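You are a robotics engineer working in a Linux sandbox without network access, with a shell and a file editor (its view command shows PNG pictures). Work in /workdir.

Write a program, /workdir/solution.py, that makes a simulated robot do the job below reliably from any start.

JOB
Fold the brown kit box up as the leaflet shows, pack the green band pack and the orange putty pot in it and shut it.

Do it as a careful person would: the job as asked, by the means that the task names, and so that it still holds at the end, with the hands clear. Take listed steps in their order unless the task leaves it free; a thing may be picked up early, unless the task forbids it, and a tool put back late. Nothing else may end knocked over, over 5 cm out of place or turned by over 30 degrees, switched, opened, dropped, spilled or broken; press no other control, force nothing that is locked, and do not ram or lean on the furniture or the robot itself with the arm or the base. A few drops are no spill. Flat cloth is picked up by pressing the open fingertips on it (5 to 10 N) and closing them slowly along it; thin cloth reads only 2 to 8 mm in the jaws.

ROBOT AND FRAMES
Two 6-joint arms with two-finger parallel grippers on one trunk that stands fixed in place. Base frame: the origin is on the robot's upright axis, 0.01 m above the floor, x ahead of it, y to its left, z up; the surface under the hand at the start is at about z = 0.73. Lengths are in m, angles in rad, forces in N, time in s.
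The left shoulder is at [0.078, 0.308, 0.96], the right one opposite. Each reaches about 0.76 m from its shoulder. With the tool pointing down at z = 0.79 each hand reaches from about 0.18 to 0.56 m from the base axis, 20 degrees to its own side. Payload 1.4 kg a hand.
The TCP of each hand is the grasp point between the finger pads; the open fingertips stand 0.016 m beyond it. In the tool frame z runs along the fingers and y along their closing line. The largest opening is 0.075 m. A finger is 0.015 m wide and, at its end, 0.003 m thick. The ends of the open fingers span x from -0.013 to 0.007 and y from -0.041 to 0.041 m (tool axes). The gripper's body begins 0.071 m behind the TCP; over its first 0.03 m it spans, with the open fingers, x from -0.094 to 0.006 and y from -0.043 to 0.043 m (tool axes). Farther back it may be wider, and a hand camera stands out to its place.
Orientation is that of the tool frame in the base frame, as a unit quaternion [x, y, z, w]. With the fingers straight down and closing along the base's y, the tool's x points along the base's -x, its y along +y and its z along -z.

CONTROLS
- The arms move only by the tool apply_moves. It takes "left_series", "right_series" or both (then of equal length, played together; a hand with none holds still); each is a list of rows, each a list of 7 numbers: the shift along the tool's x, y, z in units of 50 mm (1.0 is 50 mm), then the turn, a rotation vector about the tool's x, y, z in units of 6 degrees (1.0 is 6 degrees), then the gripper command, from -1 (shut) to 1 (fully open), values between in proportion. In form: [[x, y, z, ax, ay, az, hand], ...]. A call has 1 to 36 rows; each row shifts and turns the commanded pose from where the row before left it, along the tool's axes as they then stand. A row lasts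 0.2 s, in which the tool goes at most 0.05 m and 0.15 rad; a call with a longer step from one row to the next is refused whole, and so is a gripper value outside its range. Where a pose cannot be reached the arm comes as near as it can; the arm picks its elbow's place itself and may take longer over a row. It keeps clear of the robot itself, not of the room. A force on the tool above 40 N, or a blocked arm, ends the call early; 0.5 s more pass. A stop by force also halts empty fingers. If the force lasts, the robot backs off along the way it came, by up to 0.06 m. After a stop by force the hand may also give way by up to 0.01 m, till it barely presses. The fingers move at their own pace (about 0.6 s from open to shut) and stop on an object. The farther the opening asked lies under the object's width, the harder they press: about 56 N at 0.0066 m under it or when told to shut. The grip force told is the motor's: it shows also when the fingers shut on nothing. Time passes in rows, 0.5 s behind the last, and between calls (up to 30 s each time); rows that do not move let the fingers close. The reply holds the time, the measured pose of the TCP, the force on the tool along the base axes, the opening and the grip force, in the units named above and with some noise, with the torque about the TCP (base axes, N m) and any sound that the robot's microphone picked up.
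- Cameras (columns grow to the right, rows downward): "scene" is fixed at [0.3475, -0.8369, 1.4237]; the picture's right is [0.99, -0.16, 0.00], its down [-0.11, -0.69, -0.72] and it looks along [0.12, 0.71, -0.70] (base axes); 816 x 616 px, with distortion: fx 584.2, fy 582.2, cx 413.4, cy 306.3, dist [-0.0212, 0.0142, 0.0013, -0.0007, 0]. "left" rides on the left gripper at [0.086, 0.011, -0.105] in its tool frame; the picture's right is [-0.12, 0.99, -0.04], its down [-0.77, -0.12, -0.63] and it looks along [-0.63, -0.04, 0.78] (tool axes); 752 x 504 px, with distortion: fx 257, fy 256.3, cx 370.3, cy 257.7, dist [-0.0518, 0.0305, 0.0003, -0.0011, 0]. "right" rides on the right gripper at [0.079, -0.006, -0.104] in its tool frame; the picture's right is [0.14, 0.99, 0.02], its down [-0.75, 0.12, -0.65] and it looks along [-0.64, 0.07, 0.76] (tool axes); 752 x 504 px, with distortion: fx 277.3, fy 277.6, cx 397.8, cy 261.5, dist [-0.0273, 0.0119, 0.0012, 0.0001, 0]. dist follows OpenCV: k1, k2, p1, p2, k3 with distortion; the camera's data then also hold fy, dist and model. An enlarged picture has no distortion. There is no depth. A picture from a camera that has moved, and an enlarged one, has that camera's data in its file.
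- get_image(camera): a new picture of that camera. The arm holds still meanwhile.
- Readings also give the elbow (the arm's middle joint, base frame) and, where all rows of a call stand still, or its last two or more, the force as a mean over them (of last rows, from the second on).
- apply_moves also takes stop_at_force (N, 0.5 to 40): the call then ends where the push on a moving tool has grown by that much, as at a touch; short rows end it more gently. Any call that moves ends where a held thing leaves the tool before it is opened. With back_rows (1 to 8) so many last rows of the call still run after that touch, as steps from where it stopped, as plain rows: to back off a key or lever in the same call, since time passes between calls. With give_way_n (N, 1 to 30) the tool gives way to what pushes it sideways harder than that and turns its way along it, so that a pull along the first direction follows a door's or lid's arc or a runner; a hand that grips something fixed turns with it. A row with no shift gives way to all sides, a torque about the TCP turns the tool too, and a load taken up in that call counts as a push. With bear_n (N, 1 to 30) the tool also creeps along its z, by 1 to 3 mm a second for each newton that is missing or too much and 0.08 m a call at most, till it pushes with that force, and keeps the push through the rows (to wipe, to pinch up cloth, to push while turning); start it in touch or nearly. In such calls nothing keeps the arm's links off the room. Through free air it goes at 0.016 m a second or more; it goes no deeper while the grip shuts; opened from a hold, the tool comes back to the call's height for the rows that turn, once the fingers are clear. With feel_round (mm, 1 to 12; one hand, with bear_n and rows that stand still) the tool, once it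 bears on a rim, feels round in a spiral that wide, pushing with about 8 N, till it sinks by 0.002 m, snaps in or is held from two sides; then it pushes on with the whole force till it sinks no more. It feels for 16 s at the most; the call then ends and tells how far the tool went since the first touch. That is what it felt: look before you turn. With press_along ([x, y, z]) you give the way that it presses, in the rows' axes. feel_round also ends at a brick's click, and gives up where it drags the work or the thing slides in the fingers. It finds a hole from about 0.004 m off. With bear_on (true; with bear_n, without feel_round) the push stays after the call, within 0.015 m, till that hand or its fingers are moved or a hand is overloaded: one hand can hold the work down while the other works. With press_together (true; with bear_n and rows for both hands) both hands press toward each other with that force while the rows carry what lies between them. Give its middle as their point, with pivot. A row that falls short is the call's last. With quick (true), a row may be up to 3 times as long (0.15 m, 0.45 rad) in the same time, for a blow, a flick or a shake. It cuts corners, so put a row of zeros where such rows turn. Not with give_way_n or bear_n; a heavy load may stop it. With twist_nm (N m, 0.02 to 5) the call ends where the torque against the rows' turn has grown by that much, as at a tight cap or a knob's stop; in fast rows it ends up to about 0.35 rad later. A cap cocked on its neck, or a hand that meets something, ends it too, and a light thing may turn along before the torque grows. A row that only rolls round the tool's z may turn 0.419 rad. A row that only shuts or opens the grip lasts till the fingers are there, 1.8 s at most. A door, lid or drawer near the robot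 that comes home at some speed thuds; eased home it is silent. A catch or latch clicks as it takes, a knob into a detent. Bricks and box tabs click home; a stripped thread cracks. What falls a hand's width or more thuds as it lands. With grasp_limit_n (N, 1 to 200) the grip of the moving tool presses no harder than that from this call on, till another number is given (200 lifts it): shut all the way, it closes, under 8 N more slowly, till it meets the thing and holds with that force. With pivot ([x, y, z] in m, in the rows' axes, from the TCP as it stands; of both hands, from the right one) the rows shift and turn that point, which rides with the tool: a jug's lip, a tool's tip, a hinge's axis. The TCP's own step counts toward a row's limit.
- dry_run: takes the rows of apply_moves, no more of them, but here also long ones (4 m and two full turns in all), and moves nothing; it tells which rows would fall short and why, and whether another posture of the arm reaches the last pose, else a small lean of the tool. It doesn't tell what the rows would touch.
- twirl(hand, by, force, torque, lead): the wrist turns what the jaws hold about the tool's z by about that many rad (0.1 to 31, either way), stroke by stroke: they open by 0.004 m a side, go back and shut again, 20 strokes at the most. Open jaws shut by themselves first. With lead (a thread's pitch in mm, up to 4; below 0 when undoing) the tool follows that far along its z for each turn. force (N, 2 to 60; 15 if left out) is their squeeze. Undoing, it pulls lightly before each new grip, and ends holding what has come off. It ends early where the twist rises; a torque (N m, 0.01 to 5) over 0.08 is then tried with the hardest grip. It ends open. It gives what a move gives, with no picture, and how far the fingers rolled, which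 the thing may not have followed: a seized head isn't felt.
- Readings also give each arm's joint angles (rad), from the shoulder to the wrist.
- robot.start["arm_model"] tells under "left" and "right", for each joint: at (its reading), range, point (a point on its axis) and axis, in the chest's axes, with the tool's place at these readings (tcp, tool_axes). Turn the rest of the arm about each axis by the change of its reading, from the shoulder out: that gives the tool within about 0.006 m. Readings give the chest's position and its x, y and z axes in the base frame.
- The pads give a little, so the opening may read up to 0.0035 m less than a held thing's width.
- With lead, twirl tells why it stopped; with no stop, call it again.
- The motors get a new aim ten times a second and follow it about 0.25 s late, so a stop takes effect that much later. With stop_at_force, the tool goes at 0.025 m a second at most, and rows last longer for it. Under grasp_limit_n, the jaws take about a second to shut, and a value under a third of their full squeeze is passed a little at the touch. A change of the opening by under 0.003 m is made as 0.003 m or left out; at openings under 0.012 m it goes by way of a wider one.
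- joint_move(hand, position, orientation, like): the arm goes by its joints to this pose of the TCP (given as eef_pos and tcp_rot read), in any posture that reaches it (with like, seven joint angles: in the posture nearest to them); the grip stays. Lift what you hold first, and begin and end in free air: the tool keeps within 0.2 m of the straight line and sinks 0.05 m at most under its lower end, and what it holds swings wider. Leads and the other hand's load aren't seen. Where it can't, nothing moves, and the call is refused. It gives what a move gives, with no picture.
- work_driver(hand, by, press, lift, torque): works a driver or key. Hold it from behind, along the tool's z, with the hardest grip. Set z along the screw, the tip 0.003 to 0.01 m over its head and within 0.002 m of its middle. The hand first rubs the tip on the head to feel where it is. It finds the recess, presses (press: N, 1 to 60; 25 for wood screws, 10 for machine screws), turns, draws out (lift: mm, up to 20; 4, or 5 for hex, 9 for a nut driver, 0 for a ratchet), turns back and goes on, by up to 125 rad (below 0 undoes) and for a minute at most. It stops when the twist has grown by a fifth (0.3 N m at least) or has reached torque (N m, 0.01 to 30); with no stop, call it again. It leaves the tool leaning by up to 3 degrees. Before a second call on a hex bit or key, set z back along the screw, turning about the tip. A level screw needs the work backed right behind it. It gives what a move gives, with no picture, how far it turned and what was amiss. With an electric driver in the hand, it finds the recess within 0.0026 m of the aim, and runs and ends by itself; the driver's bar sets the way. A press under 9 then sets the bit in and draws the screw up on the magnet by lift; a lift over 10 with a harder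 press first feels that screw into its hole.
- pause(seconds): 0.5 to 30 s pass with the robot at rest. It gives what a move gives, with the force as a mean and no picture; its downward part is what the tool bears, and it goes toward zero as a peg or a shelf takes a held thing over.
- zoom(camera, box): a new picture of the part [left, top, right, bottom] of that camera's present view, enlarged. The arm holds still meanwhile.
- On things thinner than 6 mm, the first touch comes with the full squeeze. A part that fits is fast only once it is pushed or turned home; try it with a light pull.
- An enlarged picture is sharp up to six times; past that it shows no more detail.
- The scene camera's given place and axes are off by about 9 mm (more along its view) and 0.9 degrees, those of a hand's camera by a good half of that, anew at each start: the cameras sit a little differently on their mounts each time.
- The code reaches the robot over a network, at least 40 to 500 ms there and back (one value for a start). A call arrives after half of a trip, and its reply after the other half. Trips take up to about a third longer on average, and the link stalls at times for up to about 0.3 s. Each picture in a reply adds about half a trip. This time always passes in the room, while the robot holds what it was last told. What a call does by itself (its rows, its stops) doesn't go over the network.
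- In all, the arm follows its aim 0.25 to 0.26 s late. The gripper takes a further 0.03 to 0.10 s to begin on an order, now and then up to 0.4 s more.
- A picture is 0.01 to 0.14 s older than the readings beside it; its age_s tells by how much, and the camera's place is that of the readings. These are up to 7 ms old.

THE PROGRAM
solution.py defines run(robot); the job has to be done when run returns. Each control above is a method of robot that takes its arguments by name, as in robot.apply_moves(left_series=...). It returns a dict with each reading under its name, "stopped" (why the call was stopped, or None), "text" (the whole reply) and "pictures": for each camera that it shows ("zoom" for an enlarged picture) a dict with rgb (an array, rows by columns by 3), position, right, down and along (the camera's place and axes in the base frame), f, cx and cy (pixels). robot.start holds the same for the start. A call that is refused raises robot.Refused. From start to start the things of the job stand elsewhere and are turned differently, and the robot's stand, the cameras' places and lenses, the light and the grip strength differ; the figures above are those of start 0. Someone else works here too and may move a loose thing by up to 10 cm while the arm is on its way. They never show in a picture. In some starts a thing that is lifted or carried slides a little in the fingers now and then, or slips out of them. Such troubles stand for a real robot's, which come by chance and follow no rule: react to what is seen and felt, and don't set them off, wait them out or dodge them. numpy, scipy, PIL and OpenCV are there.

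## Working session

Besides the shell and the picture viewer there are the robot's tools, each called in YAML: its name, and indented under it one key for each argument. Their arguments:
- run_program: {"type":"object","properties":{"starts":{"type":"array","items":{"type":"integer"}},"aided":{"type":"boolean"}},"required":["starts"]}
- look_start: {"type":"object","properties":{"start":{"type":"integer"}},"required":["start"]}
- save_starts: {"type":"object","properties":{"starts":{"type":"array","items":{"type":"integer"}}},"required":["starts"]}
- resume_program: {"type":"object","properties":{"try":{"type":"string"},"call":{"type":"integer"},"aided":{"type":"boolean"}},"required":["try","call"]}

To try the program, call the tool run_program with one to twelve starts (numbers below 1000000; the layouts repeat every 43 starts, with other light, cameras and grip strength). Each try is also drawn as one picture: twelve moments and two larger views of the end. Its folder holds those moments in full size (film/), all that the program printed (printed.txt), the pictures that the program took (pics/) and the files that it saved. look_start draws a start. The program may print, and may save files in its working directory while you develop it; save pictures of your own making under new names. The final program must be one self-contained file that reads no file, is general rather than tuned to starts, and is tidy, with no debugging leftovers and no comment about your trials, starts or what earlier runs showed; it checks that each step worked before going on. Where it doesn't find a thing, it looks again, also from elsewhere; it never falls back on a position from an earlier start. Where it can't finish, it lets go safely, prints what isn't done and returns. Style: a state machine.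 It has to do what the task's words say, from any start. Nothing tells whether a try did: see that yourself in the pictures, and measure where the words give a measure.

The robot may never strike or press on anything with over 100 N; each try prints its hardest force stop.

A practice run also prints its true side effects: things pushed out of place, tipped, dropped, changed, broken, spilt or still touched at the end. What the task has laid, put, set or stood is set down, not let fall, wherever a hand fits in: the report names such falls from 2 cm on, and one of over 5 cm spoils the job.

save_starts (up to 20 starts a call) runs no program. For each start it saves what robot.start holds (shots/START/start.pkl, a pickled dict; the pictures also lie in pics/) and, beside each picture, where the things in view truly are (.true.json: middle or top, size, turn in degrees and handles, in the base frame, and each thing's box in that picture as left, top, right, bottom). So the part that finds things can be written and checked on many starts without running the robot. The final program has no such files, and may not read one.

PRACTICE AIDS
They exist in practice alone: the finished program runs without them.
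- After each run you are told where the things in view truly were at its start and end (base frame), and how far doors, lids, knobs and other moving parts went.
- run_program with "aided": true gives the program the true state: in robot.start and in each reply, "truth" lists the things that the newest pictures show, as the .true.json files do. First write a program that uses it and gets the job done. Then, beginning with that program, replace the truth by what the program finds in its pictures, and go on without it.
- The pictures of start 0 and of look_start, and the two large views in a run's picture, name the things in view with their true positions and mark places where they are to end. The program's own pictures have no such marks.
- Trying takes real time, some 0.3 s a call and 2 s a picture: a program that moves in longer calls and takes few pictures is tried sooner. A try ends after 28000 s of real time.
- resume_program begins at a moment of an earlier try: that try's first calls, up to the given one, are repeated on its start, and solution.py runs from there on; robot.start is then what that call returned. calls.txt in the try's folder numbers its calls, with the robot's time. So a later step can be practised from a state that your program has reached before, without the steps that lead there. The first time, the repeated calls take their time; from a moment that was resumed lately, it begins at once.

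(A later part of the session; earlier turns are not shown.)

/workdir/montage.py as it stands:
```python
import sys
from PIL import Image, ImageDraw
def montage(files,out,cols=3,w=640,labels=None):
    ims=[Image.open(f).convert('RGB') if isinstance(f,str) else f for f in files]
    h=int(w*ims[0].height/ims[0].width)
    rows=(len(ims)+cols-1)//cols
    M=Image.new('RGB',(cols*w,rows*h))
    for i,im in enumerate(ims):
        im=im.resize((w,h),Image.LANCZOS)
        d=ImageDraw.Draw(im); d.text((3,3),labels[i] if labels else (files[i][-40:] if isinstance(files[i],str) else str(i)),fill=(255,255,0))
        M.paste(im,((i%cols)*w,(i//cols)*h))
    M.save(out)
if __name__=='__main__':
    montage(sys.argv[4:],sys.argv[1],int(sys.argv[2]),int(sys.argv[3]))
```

run_program:
  starts: [1,7,10,12]
  aided: true

```text
start 1: the program ran to its end; ended at 197 s after 89 calls; force stops 0; side effects: kit box is still touched; picture: runs/079_start1/film.png
truly, at the start (base frame, m): brown kit box middle [0.369, -0.184, 0.747], turned 178.0 degrees; green band pack middle [0.562, 0.032, 0.764], turned 136.0 degrees; brown kit box inside top [0.369, -0.186, 0.749], turned 178.0 degrees; orange putty pot middle [0.577, -0.098, 0.767], turned 116.0 degrees; blue plug middle [0.243, 0.411, 0.762], turned 87.0 degrees; red plug middle [0.241, 0.38, 0.762], turned -91.0 degrees; black plug middle [0.24, 0.349, 0.762], turned 87.0 degrees; yellow plug middle [0.239, 0.318, 0.762], turned 87.0 degrees; brown kit box back wall middle [0.365, -0.292, 0.747], turned to 0.1 degrees (shut 90.0, open 0.0); brown kit box right side middle [0.251, -0.179, 0.747], turned to 0.0 degrees (shut 90.0, open 0.0); brown kit box right back ear middle [0.247, -0.287, 0.747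], turned to 0.0 degrees (shut 90.0, open 0.0); green plug middle [0.238, 0.288, 0.762], turned 87.0 degrees; brown kit box front wall middle [0.373, -0.076, 0.747], turned to -0.0 degrees (shut 90.0, open 0.0); blue lead middle [0.471, 0.402, 0.758]; suction unit middle [0.333, 0.195, 0.804], turned 178.0 degrees; red lead middle [0.47, 0.371, 0.758]
truly, at the end (base frame, m): brown kit box middle [0.369, -0.185, 0.747], turned 178.0 degrees; green band pack middle [0.562, 0.032, 0.764], turned 136.0 degrees; brown kit box inside top [0.369, -0.186, 0.748], turned 178.0 degrees; orange putty pot middle [0.577, -0.098, 0.767], turned 116.0 degrees; brown kit box front wall middle [0.373, -0.076, 0.747], turned to 0.0 degrees (shut 90.0, open 0.0); brown kit box wall top middle [0.375, -0.047, 0.747], turned to -0.0 degrees (shut 90.0, open 0.0); brown kit box left front ear middle [0.491, -0.082, 0.747], turned to 0.0 degrees (shut 90.0, open 0.0); brown kit box left side middle [0.487, -0.19, 0.747], turned to 0.0 degrees (shut 90.0, open 0.0); brown kit box inner wall middle [0.376, -0.017, 0.747], turned to -0.0 degrees (shut 90.0, open 0.0); brown kit box right front ear middle [0.256, -0.072, 0.747], turned to 0.0 degrees (shut 90.0, open 0.0); brown kit box right side middle [0.251, -0.18, 0.747], turned to 0.0 degrees (shut 90.0, open 0.0); brown kit box back wall middle [0.365, -0.293, 0.747], turned to 0.2 degrees (shut 90.0, open 0.0); brown kit box left back ear middle [0.483, -0.297, 0.747], turned to 0.0 degrees (shut 90.0, open 0.0); kit goods board middle [0.567, -0.018, 0.75], turned -82.0 degrees; brown kit box right back ear middle [0.247, -0.287, 0.747], turned to 0.0 degrees (shut 90.0, open 0.0); brown kit box right lid wing middle [0.253, -0.395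, 0.748], turned to -0.0 degrees (shut 90.0, open 0.0)
truly, parts that move: brown kit box back wall turns from 90 (shut) to 0 (open) degrees: 0.1 at the start, 0.1 to 0.7 on the way, 0.2 at the end; brown kit box right side turns from 90 (shut) to 0 (open) degrees: 0 at the start, 0 to 0 on the way, 0 at the end; brown kit box right back ear turns from 90 (shut) to 0 (open) degrees: 0 at the start, 0 to 0 on the way, 0 at the end; brown kit box front wall turns from 90 (shut) to 0 (open) degrees: -0 at the start, -0 to -0 on the way, 0 at the end; brown kit box left side turns from 90 (shut) to 0 (open) degrees: 0 at the start, 0 to 0 on the way, 0 at the end; brown kit box right front ear turns from 90 (shut) to 0 (open) degrees: -0 at the start, -0 to -0 on the way, 0 at the end; brown kit box lid turns from 90 (shut) to 0 (open) degrees: 0.5 at the start, 0.1 to 0.5 on the way, 0.3 at the end; brown kit box left back ear turns from 90 (shut) to 0 (open) degrees: 0 at the start, 0 to 0 on the way, 0 at the end

start 7: the program ran to its end; ended at 209 s after 89 calls; force stops 1, the hardest at 40 N; side effects: kit box is still touched; kit box flap is still touched; picture: runs/079_start7/film.png
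truly, at the start (base frame, m): brown kit box middle [0.295, -0.149, 0.733], turned 176.0 degrees; green band pack middle [0.514, 0.027, 0.751], turned 102.0 degrees; brown kit box inside top [0.295, -0.15, 0.735], turned 176.0 degrees; orange putty pot middle [0.531, -0.071, 0.754], turned 116.0 degrees; red plug middle [0.212, 0.418, 0.749], turned -95.0 degrees; black plug middle [0.208, 0.387, 0.749], turned 83.0 degrees; blue plug middle [0.215, 0.449, 0.749], turned 83.0 degrees; brown kit box back wall middle [0.288, -0.257, 0.733], turned to 0.0 degrees (shut 90.0, open 0.0); yellow plug middle [0.205, 0.357, 0.749], turned 83.0 degrees; brown kit box lid middle [0.281, -0.359, 0.734], turned to 0.5 degrees (shut 90.0, open 0.0); suction unit middle [0.29, 0.227, 0.79], turned 174.0 degrees; green plug middle [0.202, 0.326, 0.749], turned 83.0 degrees; brown kit box left back ear middle [0.405, -0.264, 0.733], turned to -0.0 degrees (shut 90.0, open 0.0); brown kit box left lid wing middle [0.388, -0.37, 0.734], turned to -0.0 degrees (shut 90.0, open 0.0); red lead middle [0.439, 0.393, 0.745]; black lead middle [0.436, 0.362, 0.745]
truly, at the end (base frame, m): brown kit box middle [0.295, -0.153, 0.733], turned 176.0 degrees; green band pack middle [0.514, 0.027, 0.751], turned 102.0 degrees; brown kit box inside top [0.295, -0.155, 0.735], turned 176.0 degrees; orange putty pot middle [0.531, -0.071, 0.754], turned 116.0 degrees; brown kit box lid flap middle [0.273, -0.462, 0.734], turned to 1.8 degrees (shut 90.0, open 0.0); brown kit box front wall middle [0.303, -0.045, 0.734], turned to 0.5 degrees (shut 90.0, open 0.0); brown kit box wall top middle [0.305, -0.016, 0.734], turned to 0.0 degrees (shut 90.0, open 0.0); brown kit box lid middle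 [0.28, -0.364, 0.733], turned to -0.3 degrees (shut 90.0, open 0.0); brown kit box inner wall middle [0.307, 0.014, 0.734], turned to -0.0 degrees (shut 90.0, open 0.0); brown kit box left front ear middle [0.42, -0.055, 0.733], turned to 0.2 degrees (shut 90.0, open 0.0); brown kit box left side middle [0.413, -0.162, 0.733], turned to 0.2 degrees (shut 90.0, open 0.0); brown kit box left lid wing middle [0.387, -0.375, 0.733], turned to 0.0 degrees (shut 90.0, open 0.0); brown kit box right front ear middle [0.185, -0.038, 0.733], turned to 0.3 degrees (shut 90.0, open 0.0); blue shorts middle [0.245, -0.592, 0.761], its own corners (two of the hem, then the upper outer ends) [[0.195, -0.568, 0.733], [0.187, -0.7, 0.733], [0.292, -0.727, 0.737], [0.337, -0.575, 0.735]], the middle of its top edge [0.253, -0.676, 0.733], 19% lying open; brown kit box right lid wing middle [0.172, -0.36, 0.733], turned to 0.0 degrees (shut 90.0, open 0.0); brown kit box right side middle [0.177, -0.145, 0.733], turned to 0.1 degrees (shut 90.0, open 0.0)
truly, parts that move: brown kit box back wall turns from 90 (shut) to 0 (open) degrees: 0 at the start, 0 to 0 on the way, 0 at the end; brown kit box lid turns from 90 (shut) to 0 (open) degrees: 0.5 at the start, -0.3 to 0.5 on the way, -0.3 at the end; brown kit box left back ear turns from 90 (shut) to 0 (open) degrees: -0 at the start, -0 to -0 on the way, 0 at the end; brown kit box left lid wing turns from 90 (shut) to 0 (open) degrees: -0 at the start, -0 to -0 on the way, 0 at the end; brown kit box right lid wing turns from 90 (shut) to 0 (open) degrees: -0 at the start, -0 to -0 on the way, 0 at the end; brown kit box lid flap turns from 90 (shut) to 0 (open) degrees: 0.1 at the start, -1.3 to 1.9 on the way, 1.8 at the end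; brown kit box left side turns from 90 (shut) to 0 (open) degrees: -0 at the start, -0 to 0.2 on the way, 0.2 at the end; brown kit box right side turns from 90 (shut) to 0 (open) degrees: 0 at the start, 0 to 0.1 on the way, 0.1 at the end

start 10: the program ran to its end; ended at 127 s after 56 calls; force stops 0; side effects: kit band is still touched; picture: runs/079_start10/film.png
truly, at the start (base frame, m): brown kit box middle [0.431, -0.194, 0.745], turned 175.0 degrees; green band pack middle [0.686, -0.003, 0.762], turned -87.0 degrees; brown kit box inside top [0.431, -0.195, 0.746], turned 175.0 degrees; orange putty pot middle [0.675, -0.12, 0.765], turned -61.0 degrees; blue plug middle [0.317, 0.375, 0.76], turned 91.0 degrees; red plug middle [0.318, 0.344, 0.76], turned -87.0 degrees; black plug middle [0.319, 0.313, 0.76], turned 91.0 degrees; yellow plug middle [0.32, 0.282, 0.76], turned 91.0 degrees; green plug middle [0.321, 0.252, 0.76], turned 92.0 degrees; brown kit box right side middle [0.313, -0.182, 0.745], turned to 0.0 degrees (shut 90.0, open 0.0); brown kit box right back ear middle [0.303, -0.29, 0.745], turned to 0.0 degrees (shut 90.0, open 0.0); brown kit box back wall middle [0.421, -0.301, 0.745], turned to -0.0 degrees (shut 90.0, open 0.0); brown kit box right front ear middle [0.324, -0.075, 0.745], turned to -0.0 degrees (shut 90.0, open 0.0); brown kit box right lid wing middle [0.304, -0.397, 0.745], turned to 0.0 degrees (shut 90.0, open 0.0); brown kit box front wall middle [0.441, -0.086, 0.745], turned to -0.0 degrees (shut 90.0, open 0.0); brown kit box lid middle [0.411, -0.404, 0.745], turned to 0.0 degrees (shut 90.0, open 0.0)
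truly, at the end (base frame, m): brown kit box middle [0.431, -0.194, 0.745], turned 175.0 degrees; green band pack middle [0.643, -0.007, 0.81], turned -105.0 degrees; brown kit box inside top [0.431, -0.195, 0.746], turned 175.0 degrees; orange putty pot middle [0.676, -0.118, 0.765], turned -64.0 degrees; kit goods board middle [0.682, -0.029, 0.748], turned -84.0 degrees; brown kit box left front ear middle [0.559, -0.098, 0.745], turned to -0.0 degrees (shut 90.0, open 0.0); muscle stimulator middle [0.682, 0.175, 0.802], turned -178.0 degrees; brown kit box inner wall middle [0.447, -0.027, 0.745], turned to -0.0 degrees (shut 90.0, open 0.0); brown kit box wall top middle [0.444, -0.056, 0.745], turned to -0.0 degrees (shut 90.0, open 0.0); brown kit box left side middle [0.549, -0.205, 0.745], turned to 0.0 degrees (shut 90.0, open 0.0); brown kit box front wall middle [0.441, -0.086, 0.745], turned to -0.0 degrees (shut 90.0, open 0.0); suction unit middle [0.422, 0.167, 0.802], turned -178.0 degrees; electrotherapy board middle [0.549, 0.261, 0.748], turned -178.0 degrees; brown kit box left back ear middle [0.538, -0.312, 0.745], turned to 0.0 degrees (shut 90.0, open 0.0); brown kit box right front ear middle [0.324, -0.075, 0.745], turned to -0.0 degrees (shut 90.0, open 0.0); kit box leaflet middle [0.88, -0.269, 0.876], turned -83.0 degrees
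truly, parts that move: brown kit box right side turns from 90 (shut) to 0 (open) degrees: 0 at the start, 0 to 0 on the way, 0 at the end; brown kit box right back ear turns from 90 (shut) to 0 (open) degrees: 0 at the start, 0 to 0 on the way, 0 at the end; brown kit box back wall turns from 90 (shut) to 0 (open) degrees: -0 at the start, -0 to -0 on the way, -0 at the end; brown kit box right front ear turns from 90 (shut) to 0 (open) degrees: -0 at the start, -0 to -0 on the way, -0 at the end; brown kit box right lid wing turns from 90 (shut) to 0 (open) degrees: 0 at the start, 0 to 0 on the way, 0 at the end; brown kit box front wall turns from 90 (shut) to 0 (open) degrees: -0 at the start, -0 to -0 on the way, -0 at the end; brown kit box lid turns from 90 (shut) to 0 (open) degrees: 0 at the start, 0 to 0 on the way, 0 at the end; brown kit box wall top turns from 90 (shut) to 0 (open) degrees: -0 at the start, -0 to -0 on the way, -0 at the end

start 12: the program ran to its end; ended at 145 s after 65 calls; force stops 0; side effects: kit band is still touched; picture: runs/079_start12/film.png
truly, at the start (base frame, m): brown kit box middle [0.48, -0.078, 0.747], turned -152.0 degrees; green band pack middle [0.686, 0.11, 0.765], turned -92.0 degrees; brown kit box inside top [0.481, -0.08, 0.749], turned -152.0 degrees; orange putty pot middle [0.701, 0.01, 0.768], turned 167.0 degrees; blue plug middle [0.334, 0.462, 0.763], turned 92.0 degrees; red plug middle [0.335, 0.431, 0.763], turned -86.0 degrees; black plug middle [0.337, 0.4, 0.763], turned 92.0 degrees; yellow plug middle [0.339, 0.369, 0.763], turned 92.0 degrees; green plug middle [0.34, 0.338, 0.763], turned 93.0 degrees; suction unit middle [0.444, 0.255, 0.804], turned -177.0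 degrees; blue shorts middle [0.53, -0.546, 0.779], its own corners (two of the hem, then the upper outer ends) [[0.479, -0.54, 0.747], [0.492, -0.659, 0.747], [0.6, -0.666, 0.751], [0.618, -0.516, 0.749]], the middle of its top edge [0.553, -0.624, 0.747], 19% lying open; brown kit box right lid wing middle [0.486, -0.318, 0.747], turned to 0.0 degrees (shut 90.0, open 0.0); brown kit box right back ear middle [0.427, -0.229, 0.747], turned to 0.0 degrees (shut 90.0, open 0.0); blue lead middle [0.562, 0.474, 0.759]; red lead middle [0.564, 0.443, 0.759]; black lead middle [0.566, 0.411, 0.759]
truly, at the end (base frame, m): brown kit box middle [0.461, -0.085, 0.747], turned -147.0 degrees; green band pack middle [0.553, 0.125, 0.803], turned -90.0 degrees; brown kit box inside top [0.462, -0.087, 0.749], turned -147.0 degrees; orange putty pot middle [0.701, 0.01, 0.768], turned 167.0 degrees; brown kit box left front ear middle [0.502, 0.069, 0.747], turned to 0.0 degrees (shut 90.0, open 0.0); brown kit box left side middle [0.561, -0.021, 0.747], turned to -0.0 degrees (shut 90.0, open 0.0); kit goods board middle [0.689, 0.065, 0.751], turned -91.0 degrees; suction unit middle [0.444, 0.255, 0.804], turned -177.0 degrees; brown kit box front wall middle [0.403, 0.006, 0.747], turned to 0.0 degrees (shut 90.0, open 0.0); brown kit box wall top middle [0.386, 0.031, 0.747], turned to 0.0 degrees (shut 90.0, open 0.0); brown kit box inner wall middle [0.37, 0.056, 0.747], turned to 0.0 degrees (shut 90.0, open 0.0); muscle stimulator middle [0.703, 0.269, 0.804], turned -177.0 degrees; brown kit box left back ear middle [0.619, -0.112, 0.747], turned to 0.0 degrees (shut 90.0, open 0.0); electrotherapy board middle [0.569, 0.352, 0.751], turned -177.0 degrees; brown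 kit box back wall middle [0.52, -0.176, 0.747], turned to -0.0 degrees (shut 90.0, open 0.0); brown kit box right front ear middle [0.304, -0.059, 0.747], turned to 0.0 degrees (shut 90.0, open 0.0)
truly, parts that move: brown kit box right lid wing turns from 90 (shut) to 0 (open) degrees: 0 at the start, 0 to 0 on the way, 0 at the end; brown kit box right back ear turns from 90 (shut) to 0 (open) degrees: 0 at the start, 0 to 0 on the way, 0 at the end; brown kit box back wall turns from 90 (shut) to 0 (open) degrees: -0 at the start, -0 to -0 on the way, -0 at the end; brown kit box right side turns from 90 (shut) to 0 (open) degrees: 0 at the start, 0 to 0 on the way, 0 at the end; brown kit box front wall turns from 90 (shut) to 0 (open) degrees: -0 at the start, -0 to -0 on the way, 0 at the end; brown kit box left side turns from 90 (shut) to 0 (open) degrees: 0 at the start, 0 to 0 on the way, -0 at the end; brown kit box wall top turns from 90 (shut) to 0 (open) degrees: -0 at the start, -0 to -0 on the way, 0 at the end; brown kit box right front ear turns from 90 (shut) to 0 (open) degrees: -0 at the start, -0 to -0 on the way, 0 at the end
```

```bash
cd /workdir && for s in 1 7 10 12; do ./L 079:$s | cut -c1-160; done; rm -f tmp/m.png; python3 montage.py tmp/m.png 3 620 $(ls runs/079_start1/pics/*.png | tail -1) $(ls runs/079_start7/pics/*.png | tail -1) $(ls runs/079_start10/pics/*.png | tail -2) $(ls runs/079_start12/pics/*.png | tail -2)
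```

```text
/workdir/runs/079_start1
#21 item green 0.75 [558 30 756] 139 [562 32 764] 136.0 0
#21 item orang 1.0 [575 -97 756] 0 [577 -98 767] 116.0 0
#21 uncover 91
#21 roomiest -0.5 23
#33 felt 2.0
#54 survey 91
#63 fit r 0.92 d [-3 5 -0] 0 SHORTS [0 -17]
#74 item green 1.0 [554 38 757] 137 [562 32 764] 136.0 0
#74 item orang 1.0 [574 -93 757] 0 [577 -98 767] 116.0 0
#74 uncover 72
#74 roomiest -0.4 23
#88 felt 3.1
#89 Traceback (most recent call last): >run:2900 >main:2931 >uncover:2744 >sweep:1983 >home_in:1623 >travel:1099 >route:855
<run_path>.Trouble: the right hand's way is barred


/workdir/runs/079_start7
#21 item green 1.0 [508 31 742] 102 [514 27 751] 102.0 0
#21 item orang 0.97 [534 -72 742] 0 [531 -71 754] 116.0 0
#21 uncover 67
#21 roomiest -0.5 23
#32 felt 3.2
#52 survey 67
#61 fit r 0.86 d [-2 3 2] 0 SHORTS [0 -15]
#72 item green 1.0 [511 29 743] 101 [514 27 751] 102.0 0
#72 item orang 1.0 [532 -71 743] 0 [531 -71 754] 116.0 0
#72 uncover 46
#72 roomiest 3.6 22
#83 felt 2.5
#89 TEXT stopped in row 3 (left hand): the force on the tool passed its limit at 40 N (the readings are from after the stop); the commanded pose is now the meas
#89 Traceback (most recent call last): >run:2900 >main:2931 >uncover:2744 >sweep:1984 >land:1134 >move:1082 >move_together:1075
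<run_path>.Trouble: a move was cut short


/workdir/runs/079_start10
#21 item green 1.0 [675 -4 747] 92 [686 -3 762] -87.0 0
#21 item orang 1.0 [668 -125 747] 0 [675 -120 765] -61.0 0
#21 uncover 1
#21 sides 1
#23 item orang 0.94 [663 -114 747] 0 [675 -120 765] -61.0 0
#23 item green 1.0 [671 0 747] 96 [686 -3 762] -87.0 0
#23 roomiest 8.8 44 Take right green e0 s-35 t0 l47 r-2 a-6 g68
#23 roomiest 8.8 31 Nudge right v-25 t-49 l54
#26 item green 1.0 [682 -7 748] 92 [686 -3 762] -87.0 0
#37 item orang 1.0 [664 -115 747] 0 [675 -120 765] -61.0 0
#37 item green 1.0 [630 -4 746] 83 [644 -8 762] -98.0 0
#37 roomiest 7.7 32 Take right green e0 s0 t-8 l50 r-6 a-5 g73
#40 item green 1.0 [647 -11 747] 81 [644 -8 762] -98.0 0
#56 Traceback (most recent call last): >run:2900 >main:2940 >check_grip:2474 >inverse:58
TypeError: 'NoneType' object is not subscriptable


/workdir/runs/079_start12
#19 item green 1.0 [689 97 755] 87 [686 110 765] -92.0 0
#19 item orang 1.0 [705 2 755] 0 [701 10 768] 167.0 0
#19 uncover 0
#19 sides 0
#21 item orang 0.97 [704 1 755] 0 [701 10 768] 167.0 0
#21 item green 1.0 [687 102 755] 88 [686 110 765] -92.0 0
#21 roomiest 10.2 48 Take left green e0 s-50 t-4 l46 r-1 a-5 g70
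#21 roomiest 3.9 34 Nudge left v15 t43 l53
#23 item green 1.0 [686 96 755] 86 [686 110 765] -92.0 0
#35 item orang 0.97 [702 1 755] 0 [701 10 768] 167.0 0
#35 item green 0.19 [608 117 745] 84 [604 122 755] -90.0 0
#37 item orang 0.97 [705 -2 755] 0 [701 10 768] 167.0 0
#37 item green 0.69 [606 111 745] 89 [604 122 755] -90.0 0
#37 roomiest 9.8 38 Take left green e0 s-35 t-2 l37 r-0 a-8 g69
#37 roomiest 11.6 12 Nudge left v12 t8 l36
#39 item green 1.0 [605 112 745] 89 [604 122 755] -90.0 0
#49 item orang 1.0 [703 1 755] 0 [701 10 768] 167.0 0
#49 item green 0.42 [553 117 745] 87 [553 123 755] -92.0 0
#51 item orang 1.0 [703 -1 755] 0 [701 10 768] 167.0 0
#51 item green 0.69 [554 113 745] 86 [553 123 755] -92.0 0
#51 roomiest 6.6 13 Take left green e0 s0 t2 l8 r-5 a-14 g69
#53 item green 1.0 [557 113 745] 86 [553 123 755] -92.0 0
#65 Traceback (most recent call last): >run:2900 >main:2940 >check_grip:2474 >inverse:58
TypeError: 'NoneType' object is not subscriptable
```

View /workdir/tmp/m.png

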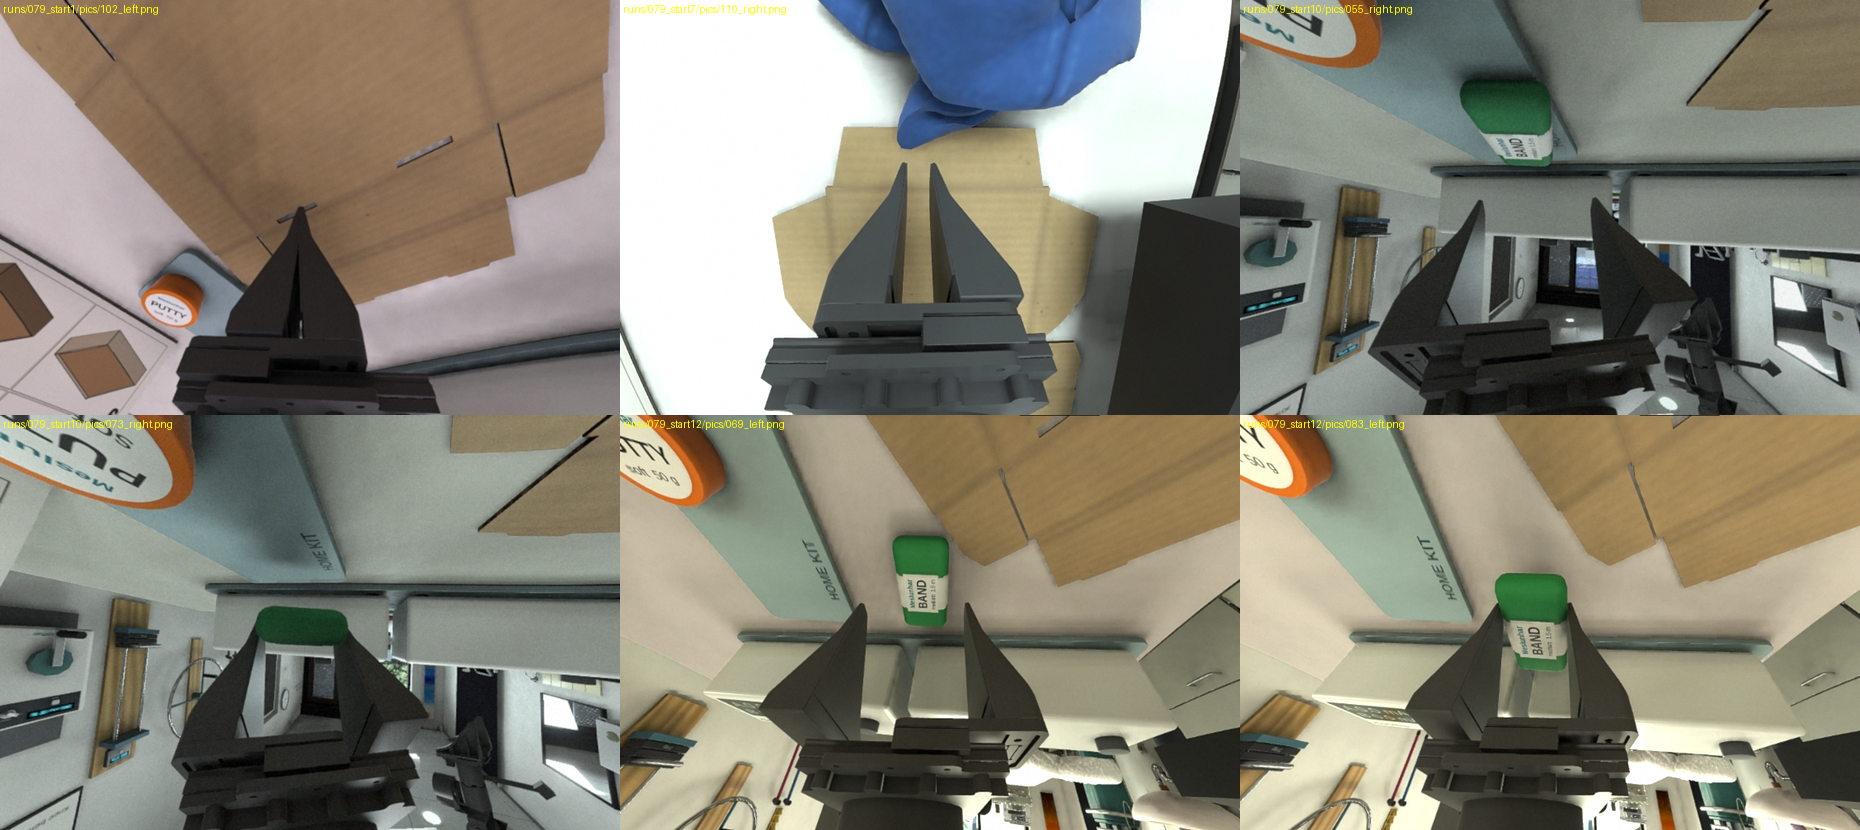

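```bash
cd /workdir && ls runs/079_start7/film; ./L 079:7 21 -v | cut -c1-200 | grep -v ' fit '; rm -f tmp/m.png; python3 montage.py tmp/m.png 2 800 $(ls runs/079_start7/film/* | sed -n '6p;7p;12p;13p')
```

```text
00_0s.png
01_13s.png
02_33s.png
03_54s.png
04_78s.png
05_89s.png
06_106s.png
07_119s.png
08_144s.png
09_171s.png
10_183s.png
11_209s.png
/workdir/runs/079_start7
#21 item green 1.0 [508 31 742] 102 [514 27 751] 102.0 0
#21 item orang 0.97 [534 -72 742] 0 [531 -71 754] 116.0 0
#21 uncover 67
#21 roomiest -0.5 23 Hold right [6 -302] lean [-0 13] x [-0 1] Hold left [21 65] lean [-1 -2] x [0.1 1] ['2:-1 p7-4'] []
#32 t79.1 left tip [19.9 68.8 -2.1] lag [-2.5 -0.2 5.7] F [-3.9 4.7 7.4] gap 0.0 42.9 tilt [-0.5 -2.3]
#32 felt 3.2
#33 t80.5 left tip [18.7 68.4 -0.7] lag [1.3 10.3 13.9] F [1 -2 18.3] gap 0.0 43.2 tilt [-0.5 -2]
#39 t90.3 right tip [6.4 -306.3 1.4] lag [-0.7 2.7 1.3] F [-3.1 1.1 10.4] gap 13.2 0.2 tilt [0.2 12.7]
#40 t91.4 right tip [6.6 -306.9 2.7] lag [-0.5 2.1 -1.7] F [-0.2 0.9 -0.5] gap 13.2 0.0 tilt [0.1 12.8]
#41 t92.9 right tip [7 -321 4.3] lag [-0.5 4.9 -0] F [-1.8 4.5 3.3] gap 13.2 0.1 tilt [0 12.8]
#42 t94.2 right tip [6.8 -324.9 4.5] lag [-1.6 10.8 0.2] F [-0.2 3.9 2.9] gap 13.2 0.0 tilt [-0.1 11.7]
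#43 t95.8 right tip [7.1 -327.7 4.5] lag [-3 20.1 0] F [-0.9 8.4 3.8] gap 13.2 0.1 tilt [-0.5 10.3]
#44 t97.2 right tip [6.9 -329.1 4.6] lag [-5.9 29.9 -0.4] F [-1.6 12.8 4.3] gap 13.2 0.1 tilt [-0.4 10]
#45 t98.7 right tip [6.6 -333.1 4.9] lag [-9.5 38.6 -1.3] F [-1.3 13.2 5.3] gap 13.2 0.0 tilt [-0.4 10.1]
#46 t99.8 right tip [7.1 -334.9 4.8] lag [-10.8 41.7 -2.2] F [-2.6 12.7 6.1] gap 13.2 0.0 tilt [-0.3 10.2]
#47 t100.9 right tip [7.1 -335 4.8] lag [-10.8 41.6 -2.2] F [-2.8 12.3 4.5] gap 13.2 0.1 tilt [-0.3 10.2]
#52 survey 67
#72 item green 1.0 [511 29 743] 101 [514 27 751] 102.0 0
#72 item orang 1.0 [532 -71 743] 0 [531 -71 754] 116.0 0
#72 uncover 46
#72 roomiest 3.6 22 Hold right [18 -306] lean [-0 28] x [-0 -0.9] Hold left [17 65] lean [-1 3] x [-0.9 0.5]
#83 t194.8 left tip [21.1 61.9 -1.3] lag [-0.5 -1.6 6.6] F [5.1 -5.1 7.3] gap 0.0 42.4 tilt [-0.6 3.7]
#83 felt 2.5
#84 t195.9 left tip [20.6 62.3 -1.2] lag [-8.8 -1.1 11.9] F [-3.5 5 14.3] gap 0.0 42.2 tilt [-0.5 3.2]
#89 TEXT stopped in row 3 (left hand): the force on the tool passed its limit at 40 N (the readings are from after the stop); the commanded pose is now the measured one ['stopped in row 3 (left hand):
#89 Traceback (most recent call last): >run:2900 >main:2931 >uncover:2744 >sweep:1984 >land:1134 >move:1082 >move_together:1075
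<run_path>.Trouble: a move was cut short
```

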